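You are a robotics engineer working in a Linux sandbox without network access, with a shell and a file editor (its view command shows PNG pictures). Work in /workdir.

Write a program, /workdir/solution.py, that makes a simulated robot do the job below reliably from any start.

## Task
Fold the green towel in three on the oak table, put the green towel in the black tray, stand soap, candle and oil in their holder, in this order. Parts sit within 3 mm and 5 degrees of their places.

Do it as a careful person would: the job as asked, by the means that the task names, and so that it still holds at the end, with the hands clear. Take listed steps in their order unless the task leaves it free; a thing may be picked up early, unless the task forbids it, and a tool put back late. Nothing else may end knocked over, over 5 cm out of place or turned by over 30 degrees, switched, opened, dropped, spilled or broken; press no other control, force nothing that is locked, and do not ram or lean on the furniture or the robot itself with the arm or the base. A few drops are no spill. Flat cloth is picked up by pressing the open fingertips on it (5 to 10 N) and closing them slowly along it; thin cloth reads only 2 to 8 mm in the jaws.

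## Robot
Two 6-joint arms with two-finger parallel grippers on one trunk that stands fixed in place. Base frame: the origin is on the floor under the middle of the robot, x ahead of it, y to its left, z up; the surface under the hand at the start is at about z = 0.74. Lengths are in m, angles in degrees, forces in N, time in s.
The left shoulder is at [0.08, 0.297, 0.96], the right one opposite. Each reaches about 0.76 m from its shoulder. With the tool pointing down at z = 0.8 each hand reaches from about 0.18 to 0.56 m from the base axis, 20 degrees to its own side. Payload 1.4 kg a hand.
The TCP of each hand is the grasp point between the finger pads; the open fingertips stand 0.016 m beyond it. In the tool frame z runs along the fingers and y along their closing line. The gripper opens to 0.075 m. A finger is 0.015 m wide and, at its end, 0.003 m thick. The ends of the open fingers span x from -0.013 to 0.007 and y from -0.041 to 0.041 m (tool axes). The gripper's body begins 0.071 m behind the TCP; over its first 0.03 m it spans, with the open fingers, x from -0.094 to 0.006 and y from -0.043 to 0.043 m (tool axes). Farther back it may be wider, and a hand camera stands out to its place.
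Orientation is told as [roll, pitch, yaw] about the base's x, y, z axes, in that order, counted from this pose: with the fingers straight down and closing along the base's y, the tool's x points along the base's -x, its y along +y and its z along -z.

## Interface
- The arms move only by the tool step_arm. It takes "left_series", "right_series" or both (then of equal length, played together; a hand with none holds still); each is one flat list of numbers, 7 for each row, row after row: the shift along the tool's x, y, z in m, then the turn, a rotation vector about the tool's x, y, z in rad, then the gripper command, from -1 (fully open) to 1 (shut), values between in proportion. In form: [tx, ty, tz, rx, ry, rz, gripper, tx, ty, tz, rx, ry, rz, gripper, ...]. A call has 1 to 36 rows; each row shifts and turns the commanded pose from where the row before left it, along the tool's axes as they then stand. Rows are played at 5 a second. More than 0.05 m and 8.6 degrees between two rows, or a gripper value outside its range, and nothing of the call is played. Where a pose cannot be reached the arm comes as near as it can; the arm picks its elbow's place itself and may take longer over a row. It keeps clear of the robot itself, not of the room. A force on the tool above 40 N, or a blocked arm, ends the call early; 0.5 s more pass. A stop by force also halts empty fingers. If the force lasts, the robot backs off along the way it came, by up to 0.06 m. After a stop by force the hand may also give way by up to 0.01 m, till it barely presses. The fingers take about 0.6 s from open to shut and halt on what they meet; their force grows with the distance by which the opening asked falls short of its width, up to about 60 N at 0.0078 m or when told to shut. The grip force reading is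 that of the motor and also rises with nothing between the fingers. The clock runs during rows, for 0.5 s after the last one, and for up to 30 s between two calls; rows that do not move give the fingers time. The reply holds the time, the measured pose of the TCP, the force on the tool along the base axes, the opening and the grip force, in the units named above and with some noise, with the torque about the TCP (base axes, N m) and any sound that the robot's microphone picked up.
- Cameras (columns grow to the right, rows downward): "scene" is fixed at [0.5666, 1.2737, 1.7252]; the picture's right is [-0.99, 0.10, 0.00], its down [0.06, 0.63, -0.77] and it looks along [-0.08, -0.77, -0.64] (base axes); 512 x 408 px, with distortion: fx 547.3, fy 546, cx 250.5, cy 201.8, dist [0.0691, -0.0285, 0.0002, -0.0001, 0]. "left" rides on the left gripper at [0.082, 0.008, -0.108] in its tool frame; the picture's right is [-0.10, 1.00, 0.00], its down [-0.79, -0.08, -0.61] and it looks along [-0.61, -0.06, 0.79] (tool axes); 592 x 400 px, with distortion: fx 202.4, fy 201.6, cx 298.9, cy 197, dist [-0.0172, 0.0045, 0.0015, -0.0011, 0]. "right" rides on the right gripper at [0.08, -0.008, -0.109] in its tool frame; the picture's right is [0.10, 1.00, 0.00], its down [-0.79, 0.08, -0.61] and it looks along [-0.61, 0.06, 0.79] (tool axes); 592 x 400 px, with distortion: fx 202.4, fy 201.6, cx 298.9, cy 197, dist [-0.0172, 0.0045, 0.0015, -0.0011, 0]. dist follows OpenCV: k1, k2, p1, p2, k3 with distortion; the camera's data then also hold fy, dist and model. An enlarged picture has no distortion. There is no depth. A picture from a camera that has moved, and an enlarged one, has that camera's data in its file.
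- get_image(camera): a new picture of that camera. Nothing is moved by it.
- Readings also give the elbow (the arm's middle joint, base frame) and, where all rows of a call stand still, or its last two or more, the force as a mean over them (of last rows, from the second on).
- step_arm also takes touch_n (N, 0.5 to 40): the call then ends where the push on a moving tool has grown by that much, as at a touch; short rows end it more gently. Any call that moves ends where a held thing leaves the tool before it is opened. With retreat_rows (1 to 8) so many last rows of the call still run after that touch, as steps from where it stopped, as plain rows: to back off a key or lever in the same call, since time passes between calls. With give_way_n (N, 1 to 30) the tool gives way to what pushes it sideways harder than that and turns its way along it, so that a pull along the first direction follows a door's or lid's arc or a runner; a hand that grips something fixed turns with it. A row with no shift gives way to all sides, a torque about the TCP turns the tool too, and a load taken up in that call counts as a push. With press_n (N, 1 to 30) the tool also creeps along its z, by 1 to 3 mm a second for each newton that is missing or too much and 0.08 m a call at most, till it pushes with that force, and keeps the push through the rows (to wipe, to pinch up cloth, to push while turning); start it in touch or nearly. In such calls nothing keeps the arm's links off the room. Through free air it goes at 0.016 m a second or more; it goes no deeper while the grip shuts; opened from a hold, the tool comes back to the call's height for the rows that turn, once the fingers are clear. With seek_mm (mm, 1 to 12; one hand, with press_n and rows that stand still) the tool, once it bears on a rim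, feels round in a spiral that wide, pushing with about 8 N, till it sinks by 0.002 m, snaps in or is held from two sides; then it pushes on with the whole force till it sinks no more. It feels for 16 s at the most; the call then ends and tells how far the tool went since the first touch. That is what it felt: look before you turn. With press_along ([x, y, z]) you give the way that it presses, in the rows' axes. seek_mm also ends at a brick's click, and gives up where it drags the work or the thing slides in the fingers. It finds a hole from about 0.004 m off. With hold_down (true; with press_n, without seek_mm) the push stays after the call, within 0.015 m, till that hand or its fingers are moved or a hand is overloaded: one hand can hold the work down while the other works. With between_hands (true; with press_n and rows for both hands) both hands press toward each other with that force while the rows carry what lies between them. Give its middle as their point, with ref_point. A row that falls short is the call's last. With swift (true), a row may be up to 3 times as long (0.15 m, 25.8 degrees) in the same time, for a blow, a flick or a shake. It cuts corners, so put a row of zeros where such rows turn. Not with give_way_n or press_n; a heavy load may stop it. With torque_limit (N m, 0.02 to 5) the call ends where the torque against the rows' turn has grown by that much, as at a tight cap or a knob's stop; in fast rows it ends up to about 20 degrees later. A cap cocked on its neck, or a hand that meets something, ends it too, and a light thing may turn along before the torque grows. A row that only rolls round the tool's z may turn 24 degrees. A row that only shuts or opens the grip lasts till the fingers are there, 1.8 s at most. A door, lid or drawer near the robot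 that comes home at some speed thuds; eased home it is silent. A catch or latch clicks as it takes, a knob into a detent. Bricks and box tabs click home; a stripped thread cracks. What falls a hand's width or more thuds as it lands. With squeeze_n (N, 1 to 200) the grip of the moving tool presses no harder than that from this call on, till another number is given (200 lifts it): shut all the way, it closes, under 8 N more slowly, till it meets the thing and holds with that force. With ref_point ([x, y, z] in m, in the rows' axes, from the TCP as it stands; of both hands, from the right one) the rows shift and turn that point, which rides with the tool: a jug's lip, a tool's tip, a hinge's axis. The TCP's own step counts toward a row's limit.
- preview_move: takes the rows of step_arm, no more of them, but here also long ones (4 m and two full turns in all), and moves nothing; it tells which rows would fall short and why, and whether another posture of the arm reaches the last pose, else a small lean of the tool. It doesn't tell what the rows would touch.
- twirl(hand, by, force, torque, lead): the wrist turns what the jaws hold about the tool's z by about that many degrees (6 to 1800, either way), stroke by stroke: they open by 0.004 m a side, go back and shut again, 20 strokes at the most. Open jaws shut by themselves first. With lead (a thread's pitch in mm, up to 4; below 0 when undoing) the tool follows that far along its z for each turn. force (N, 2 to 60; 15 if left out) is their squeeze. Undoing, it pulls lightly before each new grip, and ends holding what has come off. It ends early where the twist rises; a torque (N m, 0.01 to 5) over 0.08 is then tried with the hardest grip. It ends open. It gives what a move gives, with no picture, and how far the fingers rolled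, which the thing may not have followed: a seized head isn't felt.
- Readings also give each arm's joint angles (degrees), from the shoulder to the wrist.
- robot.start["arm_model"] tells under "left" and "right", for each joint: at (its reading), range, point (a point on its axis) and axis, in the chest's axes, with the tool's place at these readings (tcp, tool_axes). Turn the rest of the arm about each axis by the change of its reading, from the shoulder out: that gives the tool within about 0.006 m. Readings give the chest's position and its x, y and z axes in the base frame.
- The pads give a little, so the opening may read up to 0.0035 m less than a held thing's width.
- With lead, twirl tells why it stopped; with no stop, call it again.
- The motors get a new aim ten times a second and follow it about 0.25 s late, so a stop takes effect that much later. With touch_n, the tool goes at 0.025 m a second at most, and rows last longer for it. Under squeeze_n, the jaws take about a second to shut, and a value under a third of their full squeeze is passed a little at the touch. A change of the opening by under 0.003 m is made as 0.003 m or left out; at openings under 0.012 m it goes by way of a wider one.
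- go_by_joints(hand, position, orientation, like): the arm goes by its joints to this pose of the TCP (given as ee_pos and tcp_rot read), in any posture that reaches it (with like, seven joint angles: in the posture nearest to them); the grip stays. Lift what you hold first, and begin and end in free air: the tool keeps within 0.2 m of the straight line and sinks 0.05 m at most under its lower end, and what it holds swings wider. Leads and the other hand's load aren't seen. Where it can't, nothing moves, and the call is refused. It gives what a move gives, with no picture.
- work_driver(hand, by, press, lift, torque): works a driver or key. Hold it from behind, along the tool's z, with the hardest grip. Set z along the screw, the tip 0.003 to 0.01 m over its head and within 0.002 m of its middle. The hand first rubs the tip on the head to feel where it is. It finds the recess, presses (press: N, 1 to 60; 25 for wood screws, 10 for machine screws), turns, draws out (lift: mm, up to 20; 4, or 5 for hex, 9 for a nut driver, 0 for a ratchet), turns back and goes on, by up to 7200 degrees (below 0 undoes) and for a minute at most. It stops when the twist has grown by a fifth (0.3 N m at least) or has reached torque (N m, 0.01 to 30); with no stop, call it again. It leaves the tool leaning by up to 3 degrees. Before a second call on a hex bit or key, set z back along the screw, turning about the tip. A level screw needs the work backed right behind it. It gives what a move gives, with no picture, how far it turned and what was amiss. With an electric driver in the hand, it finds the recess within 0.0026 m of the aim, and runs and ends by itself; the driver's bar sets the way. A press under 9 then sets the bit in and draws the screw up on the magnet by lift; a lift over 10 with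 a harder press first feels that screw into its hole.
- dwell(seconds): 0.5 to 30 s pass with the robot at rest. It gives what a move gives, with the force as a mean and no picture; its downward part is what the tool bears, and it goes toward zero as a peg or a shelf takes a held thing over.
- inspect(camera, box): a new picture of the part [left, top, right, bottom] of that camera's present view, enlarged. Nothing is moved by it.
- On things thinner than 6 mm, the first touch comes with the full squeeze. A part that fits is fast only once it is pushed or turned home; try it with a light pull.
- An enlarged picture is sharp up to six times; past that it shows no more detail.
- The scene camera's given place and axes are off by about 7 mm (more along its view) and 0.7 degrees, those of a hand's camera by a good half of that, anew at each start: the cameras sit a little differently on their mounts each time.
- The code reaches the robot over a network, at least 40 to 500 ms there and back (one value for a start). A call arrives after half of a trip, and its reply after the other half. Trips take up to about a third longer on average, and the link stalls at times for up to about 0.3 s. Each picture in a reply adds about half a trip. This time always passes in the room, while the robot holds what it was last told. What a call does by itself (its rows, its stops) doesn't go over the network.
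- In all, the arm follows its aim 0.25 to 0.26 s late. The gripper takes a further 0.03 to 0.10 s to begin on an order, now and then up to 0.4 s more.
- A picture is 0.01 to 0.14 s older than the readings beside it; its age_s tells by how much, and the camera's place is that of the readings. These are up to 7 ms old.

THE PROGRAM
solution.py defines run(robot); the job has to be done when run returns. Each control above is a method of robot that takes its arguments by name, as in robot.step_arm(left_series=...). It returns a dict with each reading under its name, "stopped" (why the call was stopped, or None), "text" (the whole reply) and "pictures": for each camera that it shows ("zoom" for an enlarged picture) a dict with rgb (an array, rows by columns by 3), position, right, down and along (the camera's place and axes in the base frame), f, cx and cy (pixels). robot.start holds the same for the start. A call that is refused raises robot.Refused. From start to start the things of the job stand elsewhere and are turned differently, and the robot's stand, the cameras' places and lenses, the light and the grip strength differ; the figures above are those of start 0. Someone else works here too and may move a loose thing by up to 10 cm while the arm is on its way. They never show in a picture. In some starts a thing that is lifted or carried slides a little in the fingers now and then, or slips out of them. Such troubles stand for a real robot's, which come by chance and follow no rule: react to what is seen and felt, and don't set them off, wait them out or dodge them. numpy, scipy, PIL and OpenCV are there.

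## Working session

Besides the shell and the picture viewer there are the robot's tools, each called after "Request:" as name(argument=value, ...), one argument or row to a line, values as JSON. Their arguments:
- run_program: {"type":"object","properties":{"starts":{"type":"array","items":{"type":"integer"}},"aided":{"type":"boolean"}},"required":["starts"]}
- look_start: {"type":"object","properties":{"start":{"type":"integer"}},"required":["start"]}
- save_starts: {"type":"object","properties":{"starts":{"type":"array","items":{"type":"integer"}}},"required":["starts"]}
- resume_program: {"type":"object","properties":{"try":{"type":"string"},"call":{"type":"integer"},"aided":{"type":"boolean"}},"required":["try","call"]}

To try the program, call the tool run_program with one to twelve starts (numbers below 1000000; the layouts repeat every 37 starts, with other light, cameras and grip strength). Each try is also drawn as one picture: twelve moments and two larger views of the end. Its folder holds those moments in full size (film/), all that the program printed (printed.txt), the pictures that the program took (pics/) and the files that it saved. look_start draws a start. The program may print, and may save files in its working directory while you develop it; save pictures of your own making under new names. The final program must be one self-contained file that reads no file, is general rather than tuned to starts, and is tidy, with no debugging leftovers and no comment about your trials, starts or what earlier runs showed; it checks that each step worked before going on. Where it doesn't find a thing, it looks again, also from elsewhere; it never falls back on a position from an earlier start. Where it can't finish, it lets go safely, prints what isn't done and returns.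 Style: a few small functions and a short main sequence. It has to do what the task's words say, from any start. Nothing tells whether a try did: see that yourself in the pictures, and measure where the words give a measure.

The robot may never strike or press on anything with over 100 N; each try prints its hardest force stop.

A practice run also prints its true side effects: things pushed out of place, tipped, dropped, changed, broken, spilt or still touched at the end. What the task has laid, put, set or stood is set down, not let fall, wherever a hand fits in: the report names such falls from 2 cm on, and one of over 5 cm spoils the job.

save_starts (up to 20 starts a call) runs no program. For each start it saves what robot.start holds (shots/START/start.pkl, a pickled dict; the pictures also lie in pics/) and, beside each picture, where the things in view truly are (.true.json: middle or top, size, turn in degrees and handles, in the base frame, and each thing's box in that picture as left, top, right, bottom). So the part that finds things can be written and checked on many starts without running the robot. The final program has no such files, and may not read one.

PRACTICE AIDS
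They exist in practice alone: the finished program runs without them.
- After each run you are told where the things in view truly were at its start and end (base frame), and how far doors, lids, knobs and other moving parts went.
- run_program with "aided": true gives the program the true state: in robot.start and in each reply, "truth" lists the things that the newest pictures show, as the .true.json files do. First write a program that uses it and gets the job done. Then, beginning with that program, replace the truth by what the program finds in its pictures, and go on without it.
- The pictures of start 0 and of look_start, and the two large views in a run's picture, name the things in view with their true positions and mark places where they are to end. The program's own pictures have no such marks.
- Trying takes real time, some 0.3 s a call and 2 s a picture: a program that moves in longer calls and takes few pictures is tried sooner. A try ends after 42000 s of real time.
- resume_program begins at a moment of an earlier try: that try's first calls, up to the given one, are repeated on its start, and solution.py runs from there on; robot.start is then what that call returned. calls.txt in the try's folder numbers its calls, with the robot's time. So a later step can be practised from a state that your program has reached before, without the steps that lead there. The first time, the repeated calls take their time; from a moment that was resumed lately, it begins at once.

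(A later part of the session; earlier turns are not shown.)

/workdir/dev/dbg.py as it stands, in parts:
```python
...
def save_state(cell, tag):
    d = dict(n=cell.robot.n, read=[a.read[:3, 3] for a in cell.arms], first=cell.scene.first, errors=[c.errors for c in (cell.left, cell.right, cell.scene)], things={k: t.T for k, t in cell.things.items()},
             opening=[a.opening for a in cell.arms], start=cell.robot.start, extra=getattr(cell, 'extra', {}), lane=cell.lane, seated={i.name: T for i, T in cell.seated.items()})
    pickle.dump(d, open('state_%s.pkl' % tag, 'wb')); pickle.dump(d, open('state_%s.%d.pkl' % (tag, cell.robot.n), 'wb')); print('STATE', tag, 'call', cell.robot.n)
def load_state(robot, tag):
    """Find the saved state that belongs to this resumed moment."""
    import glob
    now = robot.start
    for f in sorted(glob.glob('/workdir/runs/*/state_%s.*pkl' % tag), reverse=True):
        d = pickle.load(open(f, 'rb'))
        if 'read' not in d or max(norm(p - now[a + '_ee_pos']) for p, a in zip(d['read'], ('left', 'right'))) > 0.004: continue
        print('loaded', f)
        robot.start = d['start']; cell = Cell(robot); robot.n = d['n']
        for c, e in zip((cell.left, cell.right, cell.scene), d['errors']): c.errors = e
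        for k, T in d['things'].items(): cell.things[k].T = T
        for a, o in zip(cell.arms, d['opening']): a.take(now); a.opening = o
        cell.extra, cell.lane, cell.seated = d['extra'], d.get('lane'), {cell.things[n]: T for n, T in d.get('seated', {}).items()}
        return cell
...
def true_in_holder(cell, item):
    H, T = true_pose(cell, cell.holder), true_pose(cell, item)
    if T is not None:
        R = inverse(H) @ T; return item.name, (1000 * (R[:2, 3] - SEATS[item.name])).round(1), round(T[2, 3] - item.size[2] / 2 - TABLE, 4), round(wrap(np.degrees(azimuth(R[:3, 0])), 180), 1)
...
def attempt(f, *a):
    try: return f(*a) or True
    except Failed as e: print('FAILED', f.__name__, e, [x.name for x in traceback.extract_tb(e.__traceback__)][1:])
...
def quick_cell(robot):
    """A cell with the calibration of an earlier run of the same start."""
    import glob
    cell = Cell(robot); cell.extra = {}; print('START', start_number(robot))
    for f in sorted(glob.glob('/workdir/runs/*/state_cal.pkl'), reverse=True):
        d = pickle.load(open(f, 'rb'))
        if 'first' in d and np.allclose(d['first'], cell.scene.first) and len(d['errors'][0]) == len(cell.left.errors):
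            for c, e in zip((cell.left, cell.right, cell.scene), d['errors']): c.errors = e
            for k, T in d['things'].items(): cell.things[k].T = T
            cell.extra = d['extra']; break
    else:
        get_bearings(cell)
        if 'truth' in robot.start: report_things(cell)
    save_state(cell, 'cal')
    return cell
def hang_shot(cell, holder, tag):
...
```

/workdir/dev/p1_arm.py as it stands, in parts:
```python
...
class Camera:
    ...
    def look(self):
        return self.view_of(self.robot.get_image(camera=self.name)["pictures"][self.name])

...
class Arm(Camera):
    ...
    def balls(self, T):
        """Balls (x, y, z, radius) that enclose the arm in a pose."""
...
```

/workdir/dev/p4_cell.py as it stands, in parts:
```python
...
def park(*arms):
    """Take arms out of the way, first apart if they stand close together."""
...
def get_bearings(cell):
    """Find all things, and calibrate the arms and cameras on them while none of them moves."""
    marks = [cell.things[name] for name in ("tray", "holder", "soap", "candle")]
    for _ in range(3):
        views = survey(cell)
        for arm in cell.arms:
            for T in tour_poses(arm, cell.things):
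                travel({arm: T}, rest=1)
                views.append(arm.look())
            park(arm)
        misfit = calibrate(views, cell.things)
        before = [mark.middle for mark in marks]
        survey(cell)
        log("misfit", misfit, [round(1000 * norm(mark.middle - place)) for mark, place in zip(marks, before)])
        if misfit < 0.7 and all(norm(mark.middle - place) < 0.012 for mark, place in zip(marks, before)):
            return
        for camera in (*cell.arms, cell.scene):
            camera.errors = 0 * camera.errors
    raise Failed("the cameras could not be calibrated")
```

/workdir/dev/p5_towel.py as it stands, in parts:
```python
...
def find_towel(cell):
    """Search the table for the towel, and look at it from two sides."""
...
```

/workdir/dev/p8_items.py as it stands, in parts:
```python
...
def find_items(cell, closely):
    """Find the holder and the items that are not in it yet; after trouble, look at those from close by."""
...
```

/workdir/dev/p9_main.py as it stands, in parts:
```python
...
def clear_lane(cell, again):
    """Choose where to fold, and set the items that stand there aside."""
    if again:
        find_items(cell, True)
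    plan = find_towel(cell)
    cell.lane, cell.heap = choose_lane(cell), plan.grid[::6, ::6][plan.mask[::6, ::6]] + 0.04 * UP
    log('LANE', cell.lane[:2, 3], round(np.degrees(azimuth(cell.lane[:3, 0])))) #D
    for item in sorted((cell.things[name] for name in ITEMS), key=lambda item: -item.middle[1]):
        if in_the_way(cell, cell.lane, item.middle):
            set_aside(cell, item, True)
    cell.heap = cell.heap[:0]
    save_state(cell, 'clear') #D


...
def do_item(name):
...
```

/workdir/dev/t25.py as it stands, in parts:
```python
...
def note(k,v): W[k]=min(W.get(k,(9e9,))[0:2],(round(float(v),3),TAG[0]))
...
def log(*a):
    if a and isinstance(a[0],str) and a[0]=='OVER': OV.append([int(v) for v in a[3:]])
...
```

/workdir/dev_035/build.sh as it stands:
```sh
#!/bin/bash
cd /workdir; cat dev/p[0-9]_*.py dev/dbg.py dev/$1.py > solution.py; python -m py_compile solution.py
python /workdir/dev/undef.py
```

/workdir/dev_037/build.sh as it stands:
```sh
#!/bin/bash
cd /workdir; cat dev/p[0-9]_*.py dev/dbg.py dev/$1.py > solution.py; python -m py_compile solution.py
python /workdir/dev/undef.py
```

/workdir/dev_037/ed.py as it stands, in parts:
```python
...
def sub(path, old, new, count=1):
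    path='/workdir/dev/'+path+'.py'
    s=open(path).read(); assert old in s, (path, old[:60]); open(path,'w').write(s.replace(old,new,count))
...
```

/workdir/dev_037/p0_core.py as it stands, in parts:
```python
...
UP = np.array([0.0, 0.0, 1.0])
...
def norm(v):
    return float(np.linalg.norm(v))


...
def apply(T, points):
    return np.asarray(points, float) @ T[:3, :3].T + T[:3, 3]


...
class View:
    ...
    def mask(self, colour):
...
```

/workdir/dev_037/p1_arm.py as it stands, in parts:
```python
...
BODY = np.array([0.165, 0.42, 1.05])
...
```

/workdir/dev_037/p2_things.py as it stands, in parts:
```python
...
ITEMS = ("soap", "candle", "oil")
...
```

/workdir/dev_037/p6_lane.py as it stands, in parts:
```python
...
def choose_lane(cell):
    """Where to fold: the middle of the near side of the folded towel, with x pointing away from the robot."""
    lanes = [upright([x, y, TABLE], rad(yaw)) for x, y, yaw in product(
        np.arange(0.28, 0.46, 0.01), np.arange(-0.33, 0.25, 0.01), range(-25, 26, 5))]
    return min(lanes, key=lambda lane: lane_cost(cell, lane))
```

```bash
cd /workdir; cat dev/p5_towel.py
```

```text
# ---------------------------------------------------------------- seeing cloth

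WIDTH, PANEL = 0.296, 0.165
GRAIN = 0.002
Tip = namedtuple("Tip", "point inward bluntness bulk")


def disc(radius):
    line = np.arange(-int(radius), int(radius) + 1)
    return (np.hypot(*np.meshgrid(line, line)) <= radius).astype(np.uint8)


def edge_frame(left, right):
    """The upright pose midway between two points whose y points to the left one."""
    return upright((left + right) / 2, azimuth(left - right) - np.pi / 2)


def hidden_by_arms(cell, view):
    image = view.hidden.astype(np.uint8)
    for arm in cell.arms:
        balls = arm.balls(arm.T)[:10 if arm is view.source else None]
        for ball in balls[apply(inverse(view.T), balls[:, :3])[:, 2] > 0.1]:
            middle = np.clip(view.pixels(ball[:3]), -1e4, 1e4).astype(int).tolist()
            cv2.circle(image, middle, int(ball[3] * view.scale(ball[:3])), 1, -1)
    return image


class Plan:
    """The towel seen from above: the part of the table that some view shows covered by it, and none shows bare."""

    def __init__(self, cell, views, middle, half, height=0.004):
        self.views = views #D
        self.grid = plan_grid(pose(at(middle, TABLE + height)), half, GRAIN)
        green, cream, self.wood, black = np.zeros((4, *self.grid.shape[:2]), bool)
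        for view in views:
            pixels = view.pixels(self.grid)
            shown = view.shows(pixels, 1)
            items = [view.cover(cell.things[name].points, 0.004 * view.scale(cell.things[name].middle)) for name in ITEMS]
            clear = shown & (sample(hidden_by_arms(cell, view) | np.any(items, 0), pixels) < 0.5)
            for seen, colour, where in ((green, "towel", shown), (cream, "hem", clear), (self.wood, "bare", clear), (black, "black", clear)):
                seen |= where & (sample(view.mask(colour) & ((colour == "towel") | ~view.mask("towel")), pixels) > 0.5)
        bare = self.wood | black & (outside(cell.tray.T, TRAY_SIZE, self.grid) < 0.01)
        self.unseen = ~(green | cream | bare)
        green &= outside(cell.table.T, TABLE_SIZE, self.grid) < 0.005
        cream &= (outside(cell.holder.T, HOLDER_SIZE, self.grid) > 0.005) & (cv2.dilate(green.astype(np.uint8), disc(11)) > 0)
        cloth = cv2.morphologyEx(((green | cream) & ~bare).astype(np.uint8), cv2.MORPH_CLOSE, disc(2))
        loops = cv2.findContours(cv2.morphologyEx(cloth, cv2.MORPH_OPEN, disc(1)), cv2.RETR_EXTERNAL, cv2.CHAIN_APPROX_NONE)[0]
        self.loop = max(loops, key=cv2.contourArea)[:, 0] if loops else np.zeros((1, 2), np.int32)
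        self.mask = cv2.fillPoly(0 * cloth, [self.loop], 1) > 0
        self.cream = cream & self.mask
        self.area = self.mask.sum() * GRAIN ** 2
        self.outline = self.grid[tuple(self.loop.T[::-1])]

    def cell_of(self, point):
        return (np.asarray(point) - self.grid[0, 0])[..., :2] / GRAIN

    def along_outline(self, image, kernel):
        return cv2.filter2D(image.astype(np.float32), -1, kernel)[tuple(self.loop.T[::-1])]

    @cached_property
    def tips(self):
        """The points of the outline that stick out, the sharpest first."""
        small, large = (disc(radius / GRAIN) / disc(radius / GRAIN).sum() for radius in (0.03, 0.08))
        offsets = np.meshgrid(*[np.arange(len(small)) - len(small) // 2] * 2)
        share, dx, dy = (self.along_outline(self.mask | self.unseen, small * weight) for weight in (1, *offsets))
        bulk, tips = self.along_outline(self.mask, large), []
        for i in np.argsort(share):
            if share[i] < 0.42 and all(norm(self.outline[i] - tip.point) > 0.04 for tip in tips):
                tips.append(Tip(self.outline[i], unit([dx[i], dy[i], 0]), float(share[i]), float(bulk[i])))
        return tips

    def corner_near(self, point, inward, within):
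        """The tip that best fits a place and a direction into the cloth; None if there is none."""
        tips = [tip for tip in self.tips if norm((tip.point - point)[:2]) < within and tip.inward @ unit(inward) > 0.4]
        return min(tips, key=lambda tip: norm((tip.point - point)[:2]) / within + 4 * tip.bluntness, default=None)

    def edge_near(self, place):
        """The pose (x into the cloth) and length of the longest straight piece of outline about where a pose is."""
        knots = cv2.approxPolyDP(self.loop, 1.5, True)[:, 0]
        knots = [int(np.argmin(np.abs(self.loop - knot).sum(1))) for knot in knots]
        choices = [(0.0, place, 0.0)]
        for i, j in permutations(knots, 2):
            piece = np.roll(self.outline, -i, 0)[:(j - i) % len(self.outline) + 1][::-1]
            length, half = norm(piece[0] - piece[-1]), len(piece) // 2
            if 0.05 < length < WIDTH + 0.03:
                frame = edge_frame(piece[:half].mean(0), piece[half:].mean(0))
                bend = np.ptp(piece @ frame[:3, 0])
                if frame[:3, 0] @ place[:3, 0] > 0.85 and bend < 0.025:
                    choices.append((length - 2 * bend - max(norm((frame - place)[:2, 3]) - 0.06, 0), frame, length))
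        return max(choices, key=lambda entry: entry[0])[1:]

    def stripe_near(self, place):
        """The pose of the towel's middle stripe, if it lies straight along the y of a pose and near it; else None."""
        points = apply(inverse(place), self.grid[self.cream])
        points = points[(np.abs(points[:, :2]) < [0.09, 0.12]).all(1)]
        line = [0, np.median(points[:, 0]) if len(points) else 0]
        for within in (0.035, 0.02, 0.012):
            u, v = points[np.abs(points[:, 0] - np.polyval(line, points[:, 1])) < within, :2].T
            if len(u) < 100 or np.ptp(v) < 0.16:
                return None
            line = np.polyfit(v, u, 1)
        return place @ upright([line[1], 0, 0.004], -np.arctan(line[0]))

    def chord(self, point, way):
        """The ends of the stretch of cloth along a line through a point, first the one that lies along way."""
        line = point + np.outer(np.arange(0.25, -0.25, -GRAIN), way)
        labels = ndimage.label(sample(self.mask, self.cell_of(line)) > 0.5)[0]
        own = labels[len(line) // 2]
        return line[labels == own][[0, -1]] if own else np.array([point, point])

    @cached_property
    def box(self):
        """Pose and size of the smallest rectangle round the towel, its long side along x."""
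        middle, size, angle = cv2.minAreaRect(self.outline[:, :2].astype(np.float32))
        return upright(at(middle, TABLE), rad(angle + 90 * (size[0] < size[1]))), np.array([max(size), min(size)])


def plan_round(cell, middle, hand_views, height=0.004):
    overview = cell.scene.zoom(cell.scene.look(), at(middle, TABLE) + ring(0.3, 0))
    return Plan(cell, [overview] + hand_views, middle, 0.3, height)


def find_towel(cell):
    """Search the table for the towel, and look at it from two sides."""
    park(*cell.arms)
    for view, _ in chain([(cell.scene.look(),) * 2], hand_views(cell)):
        plan = Plan(cell, [view], cell.table.T[:3, 3], 0.7)
        if plan.area > 0.005:
            middle = plan.box[0][:3, 3]
            park(*cell.arms)
            return plan_round(cell, middle, [look_down(cell.right if middle[1] < 0.2 else cell.left, middle)])
    raise Failed("the towel is not to be seen")


def stand_by(cell, arms, distance=0.06):
    """Take hands to their sides of the lane, from where they look down on it."""
    yaw, goals = azimuth(cell.lane[:3, 0]), {}
    for arm in arms:
        point = apply(cell.lane, [distance, 0.17 * arm.side, 0.16])
        twist = np.clip(yaw - arm.side * np.pi / 2 - arm.bearing(point), -1.8, 1.8)
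        goals[arm] = arm.leaning(point, arm.bearing(point) + twist)
    travel(goals, rest=1)


def look_over(cell, distance):
    """Look at the lane from both sides, so far along it."""
    stand_by(cell, cell.arms, min(max(distance, 0.02), 0.16))
    return plan_round(cell, apply(cell.lane, [distance, 0, 0]), [arm.look() for arm in cell.arms])


# ---------------------------------------------------------------- handling cloth

def yaw_of(T):
    """How far a tool is turned about its own axis, counted as if it pointed straight down."""
    axis = np.cross(T[:3, 2], -UP)
    return azimuth(-turn(unit(axis) * np.arccos(np.clip(-T[2, 2], -1, 1))) @ T[:3, 0])


def tipped_apart(poses):
    """The poses of both hands, tipped away from each other about their fingertips till the arms are clear."""
    def tipped(arm, T, rotation):
        U = pose(apply(T, TIP * UP), turn(arm.side * rotation) @ T[:3, :3]) @ pose(-TIP * UP)
        return U if arm.reaches(U, 3) else T

    best = poses
    for angle, axis in product(rad(range(0, 45, 3)), rad((180, 135, 90))):
        best = max(best, {arm: tipped(arm, T, angle * heading(axis)) for arm, T in poses.items()}, key=gap_between)
        if gap_between(best) > 2 * ELBOW_ROOM:
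            break
    return best


def stations_along(arm, route, yaw):
    """Poses that lead the fingertips through some points while the hand turns to a yaw and leans as it must."""
    route = [arm.tip] + list(route)
    points = np.vstack([np.linspace(a, b, 7)[1:] for a, b in zip(route, route[1:])])
    start = wrap(yaw_of(arm.T) - arm.bearing(arm.tip))
    end = start if yaw is None else wrap(yaw - arm.bearing(points[-1]))
    twists = np.clip(np.interp(np.arange(len(points)), [-1, min(11, len(points) - 1)], [start, end]), -1.85, 1.85)
    poses = [arm.leaning(point, arm.bearing(point) + twist) for point, twist in zip(points, twists)]
    if any(T is None for T in poses):
        raise Failed(f"the {arm.name} hand cannot reach along its way")
    return poses


def carry(routes, yaws=None, step=0.035, rest=0):
    """Lead the fingertips of one hand, or of both in step, through lists of points."""
    paths = {arm: stations_along(arm, route, (yaws or {}).get(arm)) for arm, route in routes.items()}
    if len(paths) == 2:
        pairs = [tipped_apart(dict(zip(paths, poses))) for poses in zip(*paths.values())]
        paths = {arm: [pair[arm] for pair in pairs] for arm in paths}
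    move(paths, step=step, rest=rest)


def pinch_pose(cell, arm, point, yaw, leeway, like=None):
    """A pose with both fingertips level on a point, turned about as asked or like another pose; None if there is none."""
    obstacles, choices = cell.obstacles(), []
    for twist, flip, tilt in product(range(-leeway, leeway + 1, 15), (0, np.pi), range(-32, 41, 4)):
        T = pose(point, tool(yaw + flip + rad(twist), rad(tilt))) @ pose([0.003 - np.clip(tilt, -8, 8) / 1200, 0, -TIP])
        effort = 2 * abs(joints_for(arm.shoulder, T)[0][5]) if like is None else 40 * norm(turn_between(T, like))
        choices.append((abs(tilt) + abs(twist) / 2 + effort, T))
    return next((T for _, T in sorted(choices, key=lambda entry: entry[0]) if arm.allows(T, 6)
                 and arm.allows(shifted(T, 0.04 * UP), 3) and clearance(T, 0.056, obstacles) > 0.008), None)


def holds_cloth(arm):
    return arm.opening == 0 and arm.width > 0.0006


def pinch(poses, opening, force=7):
    """Press the open fingertips on the cloth and close them slowly along it; returns whether cloth comes up."""
    for arm in poses:
        arm.opening = opening
    move({arm: [shifted(T, 0.025 * UP), shifted(T, 0.007 * UP)] for arm, T in poses.items()}, step=0.015, rest=1)
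    press(poses, force, [opening] * 5 + list(np.linspace(opening, 0, 10)[1:]) + [0, 0])
    play({arm: [(shifted(arm.read, rise * UP), 0) for rise in (0, 0.008, 0.016, 0.02, 0.02)] for arm in poses})
    return all(arm.width > 0.0017 for arm in poses)


def let_go(*arms, opening=0.055):
    set_jaws(arms, opening, 7)
    move({arm: [T, arm.eased(arm.raised(T, CLEAR))] for arm in arms for T in [shifted(arm.T, 0.02 * UP)]})


def tip_pose(cell, arm, tip, twist, leeway, inset=0.036, like=None):
    point = tip.point + inset * (1 + 0.27 * abs(twist)) * heading(azimuth(tip.inward) - twist / 5)
    return pinch_pose(cell, arm, point, azimuth(tip.inward) + twist, leeway, like)


def pinch_tip(cell, arm, tip, twist, leeway):
    """Look closely at a tip of the towel, and pinch up a ridge turned by about twist from its middle line; returns by how much."""
    def aim(inset, like):
        for more in (0, 15, 30, 45):
            T = tip_pose(cell, arm, tip, twist, leeway + more, inset, like)
            if T is not None:
                return T
        raise Failed("a corner of the towel is out of reach")

    T = aim(0.036, None)
    for attempt, (inset, opening) in enumerate(((0.034, 0.046), (0.039, 0.051), (0.045, 0.056))):
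        arm.opening, above = opening, arm.raised(T, TABLE + 0.095)
        move({arm: [above] if attempt else way_to(arm, above)}, rest=1)
        plan = Plan(cell, [arm.look()], tip.point, 0.1)
        show_plan(cell, plan, 'close', [tip.point]) #D
        tip = plan.corner_near(tip.point, tip.inward, 0.04) or tip
        T = aim(inset, T)
        caught = pinch({arm: T}, opening)
        log('P', arm.name[0], attempt, round(1000 * arm.width, 1), 't', round(np.degrees(np.arccos(-T[2, 2]))), 'w', round(np.degrees(wrap(yaw_of(T) - azimuth(tip.inward), np.pi))), grips(cell)) #D
        if caught:
            return yaw_of(T) - azimuth(tip.inward)
        set_jaws([arm], opening)
    raise Failed("the towel cannot be pinched")


def stretch(cell, most):
    """Draw the hands apart till the cloth holds them back, then ease the pull; returns the span between them."""
    def part(by):
        move({arm: [shifted(arm.T, arm.side * by / 2 * way)] for arm in cell.arms}, rest=1)
        return norm(cell.left.tip - cell.right.tip)

    way, span, lag = unit(cell.left.tip - cell.right.tip), norm(cell.left.tip - cell.right.tip), 0
    while lag < 0.028 and span < most:
        before, span = span, part(0.02)
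        lag += before + 0.02 - span
    part(-max(lag, 0.001))
    log('S', round(1000 * span), grips(cell)) #D
    if not all(holds_cloth(arm) for arm in cell.arms):
        raise Failed("the towel slipped out of the fingers")
    return span


# ---------------------------------------------------------------- opening the towel

DRAW_OUT = [[0.3, 0, 0.2], [0.43, 0, 0.22]]
FLAPS = [[-0.21, 0, 0.34], [-0.26, 0, 0.27], [-0.16, 0, 0.19], [-0.06, 0, 0.09], [0, 0, 0.035]]


def best_tip(cell, arm, tips, flaw, leeway):
    """The tip with the least flaw among those that a hand can pinch."""
    for tip in sorted(tips, key=flaw):
        if tip_pose(cell, arm, tip, 0, leeway) is not None:
            return tip
    raise Failed("no corner of the towel is within reach")


def slide(cell, start, goal):
    """Press two fingertips on the towel and push it across the table."""
    arm = min(cell.arms, key=lambda arm: norm(start - arm.shoulder))
    near = min(0.64 - norm((start - arm.shoulder)[:2]), 0) * heading(arm.bearing(start))
    path = [arm.leaning(at(point + near, TABLE + 0.04), arm.bearing(start)) for point in np.linspace(start, goal, 6)]
    if any(T is None for T in path):
        raise Failed("the towel is out of reach")
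    park(arm.other)
    arm.opening = 0.05
    travel({arm: path[0]}, rest=1)
    press([arm], 5, [0.05] * 8)
    sunk = (arm.tip[2] - TABLE - 0.04) * UP
    log('SLIDE', arm.name, start[:2], goal[:2], round(arm.tip[2] - TABLE, 3)) #D
    play(rows_along({arm: [shifted(T, sunk) for T in path]}, 0.012, 1), press_n=5)
    move({arm: [arm.raised(arm.T, CLEAR)]})


def heap_place(cell):
    place = apply(cell.lane, [0.06, np.clip(0.06 - cell.lane[1, 3], -0.04, 0.09), 0])
    return place - np.clip(norm((place - cell.left.shoulder)[:2]) - 0.46, 0, 0.09) * heading(cell.left.bearing(place))


def put_down(cell):
    """Lay what still hangs from the hands down in the lane, and open both."""
    holders = [arm for arm in cell.arms if holds_cloth(arm)]
    try:
        if len(holders) == 2:
            let_go(cell.left)
        if holders and holders[-1].tip[2] > TABLE + 0.07:
            arm, place = holders[-1], heap_place(cell)
            set_jaws([arm.other], WIDEST)
            park(arm.other)
            carry({arm: [at(arm.tip, TABLE + 0.35), *(place + [[0, 0, 0.45], [0, 0, 0.2], [0.05, 0.12 * arm.side, 0.04]])]})
    finally:
        set_jaws(cell.arms, WIDEST)


def take_from_tray(cell, point):
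    arm = cell.right
    T = pinch_pose(cell, arm, point + 0.02 * UP, arm.bearing(point), 90)
    if T is None:
        raise Failed("the towel is out of reach")
    travel({arm: arm.raised(T, CLEAR)})
    pinch({arm: T}, 0.055)
    move({arm: [arm.raised(arm.T, CLEAR)]})
    put_down(cell)


def fetch_heap(cell):
    """Bring the towel to where both hands reach it well; returns its plan."""
    goal, plan = heap_place(cell), find_towel(cell)
    for _ in range(3):
        points = plan.grid[plan.mask]
        middle = at(points[np.argmin(np.linalg.norm(points - points.mean(0), axis=1))], TABLE)
        if outside(cell.tray.T, TRAY_SIZE, middle) < 0.03:
            take_from_tray(cell, middle)
        elif norm(middle - goal) > max(0.045, 1.3 * plan.area):
            slide(cell, middle, goal)
        else:
            break
        plan = find_towel(cell)
    return plan


def draw_out(cell):
    """Draw the heap out by a tip at its right; returns the far corner that trails behind, and the hand's twist to the cloth."""
    arm, plan = cell.right, fetch_heap(cell)
    tip = best_tip(cell, arm, plan.tips, lambda tip: tip.bulk + 0.2 * tip.bluntness + 0.5 * tip.point[1], 90)
    end = at(plan.outline[np.argmax(np.linalg.norm(plan.outline - tip.point, axis=1))], TABLE)
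    show_plan(cell, plan, 'heap', [tip.point]) #D
    twist = pinch_tip(cell, arm, tip, 0, 90)
    away = upright(end, np.clip(azimuth(tip.point - end), -rad(100), -rad(65)))
    carry({arm: [arm.tip + 0.06 * UP, *apply(away, DRAW_OUT)]}, {arm: azimuth(-away[:3, 0]) + twist}, step=0.025)
    plan = plan_round(cell, apply(away, [0.12, 0, 0]), [look_down(cell.left, apply(away, [0.1, 0.04, 0]), 0.25)])
    tip = min(plan.tips, key=lambda tip: tip.point @ away[:3, :2] @ [1, -0.8])
    show_plan(cell, plan, 'trail', [tip.point]); log('END', tip.point[:2].round(2), round(np.degrees(azimuth(tip.inward))), round(tip.bluntness, 2), corner_error(cell, tip.point)) #D
    return tip, twist


def lay_flap(cell, twists):
    """Stretch the towel between the hands and lay it down trailing toward the robot; returns where its left corner is due."""
    def both(points):
        return {cell.left: points, cell.right: points - span * end[:3, 1] + 0.03 * UP}

    end = upright(apply(cell.lane, [0.25, np.clip(0.07 - cell.lane[1, 3], -0.07, 0.05), 0]), azimuth(cell.lane[:3, 0]) / 2 + rad(14))
    end = shifted(end, min(0.64 - norm((end[:3, 3] - cell.left.shoulder)[:2]), 0) * heading(cell.left.bearing(end[:3, 3])))
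    way, span = apply(end, FLAPS), norm(cell.left.tip - cell.right.tip) - 0.01
    yaws = {arm: azimuth(-arm.side * end[:3, 1]) + twist for arm, twist in zip(cell.arms, twists)}
    carry({arm: [arm.tip + 0.1 * UP, *route] for arm, route in both(way[:1]).items()}, yaws, rest=2)
    span = stretch(cell, 0.52) - 0.02
    corners(cell, 'diag', way[0] + [0.05, -0.2, -0.1], 0.36) #D
    carry(both(way), yaws, step=0.025)
    return end @ pose([-0.24, -0.03, 0])


def flap_tip(cell, arm, place):
    """The corner that lies about where it is due, as a free hand sees it."""
    plan = plan_round(cell, apply(place, [0.1, -0.1, 0]), [look_down(arm, place[:3, 3], 0.22)])
    tip = plan.corner_near(place[:3, 3], place[:3, 0] - 0.6 * place[:3, 1], 0.14)
    show_plan(cell, plan, 'flaps', [tip.point] if tip else []) #D
    if tip is None:
        raise Failed("no second corner of the towel lies open")
    return tip


def take_short_edge(cell):
    """Open the crumpled towel till the hands hold both ends of a short edge, pinched from the same face."""
    left, right = cell.arms
    tip, twist = draw_out(cell)
    place = lay_flap(cell, (pinch_tip(cell, left, tip, -rad(45), 15) - rad(45), twist))
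    d = np.sort(np.linalg.norm(corners(cell) - left.tip, axis=1)); log('FLAP', d[1].round(3)) #D
    let_go(right)
    pinch_tip(cell, right, flap_tip(cell, right, place), rad(45), 30)
```

```bash
cd /workdir; cat dev/p7_fold.py; cat dev/ed.py dev/grid.py
```

```text
# ---------------------------------------------------------------- folding

PEG_OPENING, PEG_INSET = 0.046, 0.025

# Ways of the fingertips, as pairs of distance along the lane or the tray, and height.
UP_OPEN = [(0.1, 0.32), (0.16, 0.5)]
HELD_END_OPEN = [(0.21, 0.465), (0.25, 0.41), (0.32, 0.33), (0.24, 0.22), (0.07, 0.06), (0.025, 0.03), (0.005, 0.018)]
UP_DOUBLED = [(0.11, 0.12), (0.05, 0.25), (0.01, 0.36)]
FIRST_LAYER = [(0.01, 0.335), (0.09, 0.297), (0.14, 0.26), (0.23, 0.19)]
UPPER_LAYERS = [(0.2, 0.155), (0.15, 0.145), (0.095, 0.125), (0.05, 0.083), (0.027, 0.045), (0.022, 0.024)]
UP_FOLDED = [(0.03, 0.12), (0.1, 0.23), (0.13, 0.31)]
INTO_TRAY = [(0.18, 0.3), (0.18, 0.255), (0.11, 0.225), (0.02, 0.155), (-0.072, 0.075), (-0.107, 0.03)]


def lead(holds, base, way, step=0.025, rest=0, lean=0):
    """Carry what the hands hold along the x axis of a pose; they pitch about the held edge, to lean or as the reach asks."""
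    def pitched(frame, pitch):
        return {arm: frame @ pose(0, turn([0, -rad(pitch), 0])) @ hold for arm, hold in holds.items()}

    def station(frame, wanted):
        choices = (pitched(frame, pitch) for pitch in sorted(range(0, 100, 3), key=lambda pitch: abs(pitch - wanted)))
        return max(choices, key=lambda poses: min(8 if arm.reaches(T) else min(arm.slack(T), 7) for arm, T in poses.items()))

    now = np.mean([arm.T @ inverse(hold) for arm, hold in holds.items()], axis=0)
    frames = [upright(now[:3, 3], azimuth(now[:3, 1]) - np.pi / 2)] + [base @ pose([u, 0, h]) for u, h in way]
    frames = [blend(a, b, share) for a, b in zip(frames, frames[1:])
              for share in np.linspace(0, 1, 2 + int(norm((a - b)[:3, 3]) / 0.02))[1:]]
    stations = [station(frame, wanted) for frame, wanted in zip(frames, np.linspace(0, lean, len(frames)))]
    move({arm: [poses[arm] for poses in stations] for arm in holds}, step=step, rest=rest)
    if not all(holds_cloth(arm) for arm in holds):
        raise Failed("the towel slipped out of the fingers")


def peg_poses(cell, points, turned=()):
    """Poses that close both hands across the line between two points, leaning apart till the arms are clear."""
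    frame, obstacles = edge_frame(*points), cell.obstacles()
    for more in rad(range(0, 33, 4)):
        poses = {}
        for twist, (arm, point) in product((0, 10, -10, 20, -20, 30, -30, -40), zip(cell.arms, points)):
            inward = azimuth(frame[:3, 0]) - arm.side * rad(90 - twist)
            axes = tool(inward + np.pi * (arm in turned), min(side_lean(arm, frame) + more, rad(36)), inward)
            T = pose(point, axes) @ pose([-0.004, 0, -TIP])
            if arm not in poses and arm.reaches(T, 4 + 4 * (arm in turned)) and clearance(T, 0.056, obstacles) > 0.005:
                poses[arm] = T
        if len(poses) == 2 and gap_between(poses) > ELBOW_ROOM + 0.005:
            return poses
    raise Failed("the towel's edge is out of reach")


def holds_of(poses):
    """The poses of both hands in the frame of the line between their fingertips."""
    bar = edge_frame(*(apply(poses[arm], TIP * UP) for arm in sorted(poses, key=lambda arm: -arm.side)))
    return {arm: inverse(bar) @ T for arm, T in poses.items()}


def widened(holds, by):
    return {arm: shifted(hold, [0, arm.side * by / 2, 0]) for arm, hold in holds.items()}


def peg(cell, points):
    """Pinch up a ridge between two points with both hands; returns their holds, or None if one comes up empty."""
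    poses = peg_poses(cell, points)
    for arm in cell.arms:
        arm.opening = PEG_OPENING
    move({arm: [arm.raised(poses[arm], CLEAR), shifted(poses[arm], 0.04 * UP)] for arm in cell.arms})
    caught = pinch(poses, PEG_OPENING)
    log('PEG', [round(1000 * a.width, 1) for a in cell.arms], round(norm(points[0] - points[1]), 3), 'tilt', [round(np.degrees(np.arccos(-T[2, 2]))) for T in poses.values()], grips(cell)) #D
    if caught:
        return widened(holds_of(poses), 0.006)
    let_go(*cell.arms)
    return None


def line_up(cell):
    """Bring two held corners side by side over the lane, drawn apart; returns the hands' holds."""
    def ends(distance, height):
        return apply(cell.lane, [[distance, span / 2, height], [distance, -span / 2, height]])

    turned = [arm for arm in cell.arms if heading(yaw_of(arm.T)) @ (arm.other.tip - arm.tip) < 0]
    span = max(stretch(cell, 0.2), 0.16)
    carry({arm: [arm.tip + 0.07 * UP, end] for arm, end in zip(cell.arms, ends(0.1, 0.16))},
          {arm: azimuth(cell.lane[:3, 0]) + arm.side * rad(90 if arm in turned else -90) for arm in cell.arms}, step=0.03)
    span = stretch(cell, WIDTH - 0.03) - 0.008
    return holds_of(peg_poses(cell, ends(*HELD_END_OPEN[-1]), turned))


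def spread_out(cell):
    """Hang the towel from a short edge, and lay it along the lane so that its near half lies flat."""
    take_short_edge(cell)
    holds = line_up(cell)
    lead(holds, cell.lane, UP_OPEN, 0.035, rest=4)
    corners(cell, 'hang', apply(cell.lane, [0.16, 0, 0.24]), 0.4); log('HANG', in_lane(cell)) #D
    lead(holds, cell.lane, HELD_END_OPEN)
    let_go(*cell.arms)


def peg_third(cell):
    """Pinch the towel at both sides, a third of its length from the near end; returns the hands' holds."""
    for _ in range(3):
        plan = look_over(cell, 0.12)
        stripe = plan.stripe_near(cell.lane @ pose([0.22, 0, 0]))
        show_plan(cell, plan, 'open') #D
        if stripe is None:
            raise Failed("the towel does not lie open")
        outer, inner = (plan.chord(apply(stripe, [-back, 0, 0]), stripe[:3, 1]) for back in (0.17, 0.099))
        log('STRIPE', (inverse(cell.lane) @ stripe)[:2, 3], round(np.degrees(azimuth(stripe[:3, 0]))), apply(inverse(stripe), np.r_[outer, inner])[:, 1], in_lane(cell)) #D
        if abs(norm(inner[0] - inner[1]) - WIDTH) > 0.02 or np.abs((outer - inner) @ stripe[:3, 1]).max() > 0.025:
            raise Failed("the towel does not lie flat")
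        holds = peg(cell, inner - np.outer([1, -1], stripe[:3, 1]) * PEG_INSET)
        if holds:
            return holds
    raise Failed("the towel cannot be pinched")


def lay_first_layer(cell, holds):
    """Hang the towel up doubled, and lay the lower half of its long part down; returns the pose of its end."""
    place = cell.lane @ pose([0.045, 0, 0])
    for skew in (0.1, 0.15, 0.2):
        lead(holds, cell.lane, UP_DOUBLED, 0.035, rest=5)
        corners(cell, 'hang2', apply(cell.lane, [0.05, 0, 0.2]), 0.3); log('HANG', in_lane(cell)) #D
        lead(holds, cell.lane, FIRST_LAYER, rest=1)
        plan = plan_round(cell, place[:3, 3], [arm.look() for arm in cell.arms])
        edge, length = plan.edge_near(place)
        show_plan(cell, plan, 'first', [edge[:3, 3]]); log('FIRST', round(length, 3), (inverse(cell.lane) @ edge)[:2, 3], in_lane(cell)) #D
        if abs(length - WIDTH) < 0.03 and norm(turn_between(edge, place)) < skew and norm((edge - place)[:3, 3]) < 0.06:
            return upright(at(edge[:3, 3], TABLE), azimuth(edge[:3, 0]))
    raise Failed("the towel's end does not lie down flat")


def is_folded(plan, leeway=0.03):
    size = plan.box[1]
    return np.abs(size - [WIDTH + 0.005, PANEL + 0.003]).max() < leeway and plan.area > (1 - 5 * leeway) * size.prod()


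def fold_towel(cell, lean=30):
    """Fold the towel in three, with one end inside and the other below; returns its pose."""
    spread_out(cell)
    save_state(cell, 'open') #D
    holds = peg_third(cell)
    lead(holds, lay_first_layer(cell, holds), UPPER_LAYERS, 0.02, lean=lean)
    let_go(*cell.arms, opening=0.04)
    plan = look_over(cell, 0.11)
    show_plan(cell, plan, 'pack'); corners(cell, 'packside', plan.box[0][:3, 3], 0.25); log('PACK', plan.box[1], round(plan.area / plan.box[1].prod(), 2), pack_truth(cell)) #D
    if not is_folded(plan):
        raise Failed("the towel does not lie folded in three")
    return plan.box[0]


def tray_frame(cell):
    """The tray's pose with x along it, away from the robot."""
    return cell.tray.T @ upright(0, np.pi * (cell.tray.T[0, 0] < 0))


def scoop_pose(cell, end):
    """The pose that gathers all layers at an end of the folded towel, with one finger on the table beside it."""
    spot = end @ pose([0.022, 0, 0.01])
    T = pinch_pose(cell, cell.right, spot[:3, 3], azimuth(spot[:3, 1]), 0)
    return None if T is None else spot @ pose(0, turn([0, -rad(7), 0])) @ inverse(spot) @ T


def lift_folded(cell, T):
    """Lift the folded towel by the end that suits the wrist; returns the hand's twist to the towel."""
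    def effort(end):
        grip = scoop_pose(cell, end)
        return np.inf if grip is None else abs(wrap(yaw_of(grip) - azimuth(-end[:3, 0])) + ahead) + np.arccos(-grip[2, 2])

    arm = cell.right
    survey(cell, ["tray"])
    ahead = azimuth(tray_frame(cell)[:3, 0]) - arm.bearing(cell.tray.middle)
    end = min((T @ upright(0, half) @ pose([-WIDTH / 2, 0, 0]) for half in (0, np.pi)), key=effort)
    grip = scoop_pose(cell, end)
    if grip is None:
        raise Failed("the folded towel is out of reach")
    arm.opening = 0.07
    travel({arm: arm.raised(grip, TABLE + 0.095)}, rest=1)
    plan = Plan(cell, [arm.look()], end[:3, 3], 0.15)
    gap = (plan.chord(apply(end, [0.04, 0, 0]), end[:3, 0])[1] - end[:3, 3]) @ end[:3, 0]
    show_plan(cell, plan, 'scoop', [end[:3, 3]]); log('GAP', round(gap, 3)) #D
    if abs(gap) > 0.02 or outside(T, (WIDTH, PANEL), plan.outline).max() > 0.045:
        raise Failed("the folded towel is not where it was")
    if not pinch({arm: shifted(grip, gap * end[:3, 0])}, 0.07, 9):
        raise Failed("the folded towel cannot be pinched")
    log('END', round(1000 * arm.width, 1), 'left' if end[1, 0] < 0 else 'right'); handshot(arm, 'end') #D
    carry({arm: [apply(end, [u, 0, h]) for u, h in UP_FOLDED]}, {arm: yaw_of(grip)}, step=0.02)
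    return wrap(yaw_of(grip) - azimuth(-end[:3, 0]))


def over_tray(cell, u, h, lean, twist):
    """A pose over the tray's middle line that leans along it with the held edge level, or the most like that within reach."""
    arm, tray = cell.right, tray_frame(cell)
    changes = sorted(product(range(-50, 51, 5), range(-50, 51, 5), range(0, 11)), key=lambda change: norm(np.multiply(change, [1, 2.5, 15])))
    for tilt, swing, short in changes:
        toward = azimuth(tray[:3, 0]) + rad(swing)
        T = pose(apply(tray, [u - short / 100, 0, h]), tool(toward + twist, rad(lean + tilt), toward)) @ pose(-TIP * UP)
        if arm.reaches(T, 5) and clearance(T, 0.04, cell.tray.skin) > 0.008 and lowest_point(T) > TABLE - 0.005:
            log('OVER', u, h, lean + tilt, swing, short) #D
            return T
    raise Failed("the tray is out of reach")


def tray_has_moved(cell):
    """Look whether the tray still stands where it stood; if not, find it anew."""
    before, view = cell.tray.T, cell.scene.look()
    close = cell.scene.zoom(view, surroundings(cell.tray, 0.12))
    close.hidden = (hidden_by_arms(cell, close) > 0) | close.mask("towel")
    share = sharpen(cell.tray, close)
    log('TRAYFIT', round(share, 2), (cell.tray.T - before)[:2, 3]) #D
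    if share < 0.5 and spot(cell, cell.tray, close):
        share = sharpen(cell.tray, close)
    if share < 0.5 or norm((cell.tray.T - before)[:3, 3]) < 0.012:
        cell.tray.T = before
    return cell.tray.T is not before


def lay_in_tray(cell, twist, lean=45):
    """Let the hanging towel trail in over the tray's far rim, and set it down along the tray with its open side up."""
    arm = cell.right
    for _ in range(3):
        path = [over_tray(cell, u, h, lean, twist) for u, h in INTO_TRAY]
        move({arm: [arm.raised(T, TABLE + 0.27) for T in arm.arc(path[0])[:-1]] + path[:1]}, step=0.025, rest=2)
        if not tray_has_moved(cell):
            break
    corners(cell, 'over', arm.tip - 0.13 * UP, 0.3) #D
    move({arm: path[1:]}, step=0.02)
    let_go(arm, opening=0.045)


def lies_in_tray(cell):
    """Whether the towel is seen folded, with the tray all round it."""
    middle = cell.tray.middle
    plan = plan_round(cell, middle, [look_down(cell.right, middle - 0.06 * heading(cell.right.bearing(middle)))], 0.02)
    overhang = np.mean(outside(cell.tray.T, TRAY_SIZE, plan.grid[plan.mask]) > 0.005)
    show_plan(cell, plan, 'tray'); corners(cell, 'side', cell.tray.middle, 0.25); log('TRAY', plan.box[1], round(plan.area / plan.box[1].prod(), 2), round(overhang, 3), pack_truth(cell), in_tray(cell)) #D
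    return is_folded(plan, 0.055) and overhang < 0.04
import re
def sub(path, old, new, count=1):
    path='/workdir/dev/'+path+'.py'
    s=open(path).read(); assert old in s, (path, old[:60]); open(path,'w').write(s.replace(old,new,count))
def redef(path, name, new):
    path='/workdir/dev/'+path+'.py'
    s=open(path).read(); m=re.search(r'^def %s\(.*?\n(?=\n\n|\Z)'%name, s, re.S|re.M); assert m,name
    open(path,'w').write(s[:m.start()]+new.strip('\n')+'\n'+s[m.end():] if new else s[:m.start()]+s[m.end()+2:])
import sys,glob,os,fnmatch
from PIL import Image, ImageDraw
# usage: grid.py run starts|all 'tags' w cols  -> tmp/a.png ; all pictures in one flow
run=sys.argv[1].zfill(3);st=sys.argv[2];pats=sys.argv[3].split(',');w=int(sys.argv[4]);cols=int(sys.argv[5])
ds=sorted(glob.glob('/workdir/runs/%s_*'%run)) if st=='all' else [d for s in st.split(',') for d in glob.glob('/workdir/runs/%s_start%s'%(run,s))]
fs=[f for d in ds for f in sorted(glob.glob(d+'/dbg_*.png')) if any(fnmatch.fnmatch(os.path.basename(f)[4:-4].split('_',1)[1],p) for p in pats)]
h=int(w*0.8);W=Image.new('RGB',(w*min(cols,len(fs)),h*-(-len(fs)//cols)))
for k,f in enumerate(fs):
    im=Image.open(f).convert('RGB');s=min(w/im.width,h/im.height);im=im.resize((int(im.width*s),int(im.height*s)),Image.LANCZOS);ImageDraw.Draw(im).text((3,3),f.split('/')[3][4:].replace('start','s')+' '+os.path.basename(f)[4:-4],fill=(255,255,0));W.paste(im,(w*(k%cols),h*(k//cols)))
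W.save('/workdir/tmp/a.png');print(W.size)
```

```bash
cd /workdir/dev; cat > /tmp/e.py <<'EOF'
from ed import *
sub('p4_cell','''        log("misfit", misfit, [round(1000 * norm(mark.middle - place)) for mark, place in zip(marks, before)])
''','''        log("misfit", misfit, [round(1000 * norm(mark.middle - place)) for mark, place in zip(marks, before)]) #D
''')
sub('p4_cell','''for mark, place in zip(marks, before)):
            return
''','''for mark, place in zip(marks, before)):
            cell.holder_home = cell.holder.T
            return
''')
sub('dbg',"""    save_state(cell, 'cal')
    return cell""","""    cell.holder_home = cell.holder.T
    save_state(cell, 'cal')
    return cell""")
sub('dbg',"""        for a, o in zip(cell.arms, d['opening'])""","""        cell.holder_home = d.get('home', cell.holder.T)
        for a, o in zip(cell.arms, d['opening'])""")
sub('dbg',"lane=cell.lane, seated=","lane=cell.lane, home=cell.holder_home, seated=")
sub('p9_main','''    if again:
        find_items(cell, True)
    plan''','''    if again:
        find_items(cell, True)
    plan''')
EOF
python /tmp/e.py 2>&1 || PYTHONPATH=. python /tmp/e.py
cat > x22.py <<'EOF'
def experiment(robot):
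    cell = quick_cell(robot)
    plan = find_towel(cell)
    cell.lane, cell.heap = choose_lane(cell), plan.grid[::6, ::6][plan.mask[::6, ::6]] + 0.04 * UP
    for name in ITEMS: attempt(persist, cell, do_item(name), 5)
    park(*cell.arms); cell.scene.look()
    log('RESULT', [true_in_holder(cell, cell.things[n]) for n in ITEMS])
EOF
cd ..; dev/build.sh x22; time python dev/t25.py 2 7 17 18 22 25 27 31 32 33 34 35 2>&1 | tail -20
```

```text
Traceback (most recent call last):
  File "/tmp/e.py", line 1, in <module>
    from ed import *
ModuleNotFoundError: No module named 'ed'
Traceback (most recent call last):
  File "/workdir/dev/t25.py", line 47, in <module>
    T('slide'); slide(c,mid,goal); park(*c.arms); out.append('d%d'%(100*norm(mid-goal)))
                ~~~~~^^^^^^^^^^^^
  File "<string>", line 1293, in slide
  File "<string>", line 902, in travel
  File "<string>", line 527, in move
  File "/workdir/dev/t25.py", line 21, in play
    h=a.balls(P[a])[10:]; note('body',(np.linalg.norm(np.maximum(np.abs(h[:,:3])-BODY,0),axis=1)-h[:,3]).min())
                                                                                 ^^^^
NameError: name 'BODY' is not defined
real	0m1.965s
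user	0m1.930s
sys	0m0.111s
```

```bash
cd /workdir; python - <<'EOF'
s=open('dev/t25.py').read()
s=s.replace("h=a.balls(P[a])[10:]; note('body',(np.linalg.norm(np.maximum(np.abs(h[:,:3])-BODY,0),axis=1)-h[:,3]).min())","h=apply(a.read,ENVELOPE); note('body',min((np.abs(h)-DECK).max(1).min(),distance.cdist(h[:,:2],POSTS).min()-0.07))")
open('dev/t25.py','w').write(s)
EOF
time python dev/t25.py 2 7 17 18 22 25 27 31 32 33 34 35 2>&1 | tail -20; grep -l . runs/*_start4/state_cal.pkl
```

```text
2 [ 0.33 -0.06] 0 n2 d29 t0 t0 t7 y80 p23 p29 -88 [55, 0, 0] [45, 0, 0]
7 [ 0.33 -0.04] 0 n2 d18 t0 t0 t4 y80 p20 p29 -88 [45, 0, 0] [40, 0, 0]
17 [ 0.34 -0.03] 0 n2 d27 t0 t0 t0 y80 p23 p29 -88 [70, -5, 1] [45, 0, 0]
18 [ 0.3  -0.27] 0 n1 d26 t0 t0 t0 y-90 p29 p20 -89 [65, -5, 0] [45, 0, 0]
22 [ 0.34 -0.05] 0 n3 d33 t0 t0 t7 y80 p23 p29 -88 [60, -5, 0] [45, 0, 0]
25 [ 0.33 -0.18] 0 n1 d26 t0 t0 t0 y-90 p26 p24 -89 [50, 0, 0] [45, 0, 0]
27 [ 0.32 -0.14] 0 n1 d22 t0 t0 t15 y-90 p25 p22 -89 [45, 0, 0] [45, 0, 0]
31 [0.33 0.01] 0 n2 d5 t0 t0 t0 y90 p17 p29 90 [45, 0, 0] [30, -5, 0]
32 [ 0.34 -0.03] 0 n1 d8 t0 t0 t7 y80 p23 p29 90 [50, 0, 0] [45, 0, 0]
33 [ 0.34 -0.09] 0 n1 d24 t0 t0 t19 y-90 p26 p29 -89 [45, 0, 0] [45, 0, 0]
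34 [ 0.33 -0.22] 0 n2 d22 t0 t0 t7 y-90 p28 p23 -89 [85, -10, 1] [45, 0, 0]
35 [ 0.33 -0.07] 0 n1 d19 t0 t0 t19 y-90 p23 p29 -89 [45, 0, 0] [35, 0, 0]
runs/020_start4/state_cal.pkl
runs/037_start4/state_cal.pkl
real	1m13.253s
user	1m13.227s
sys	0m0.108s
```

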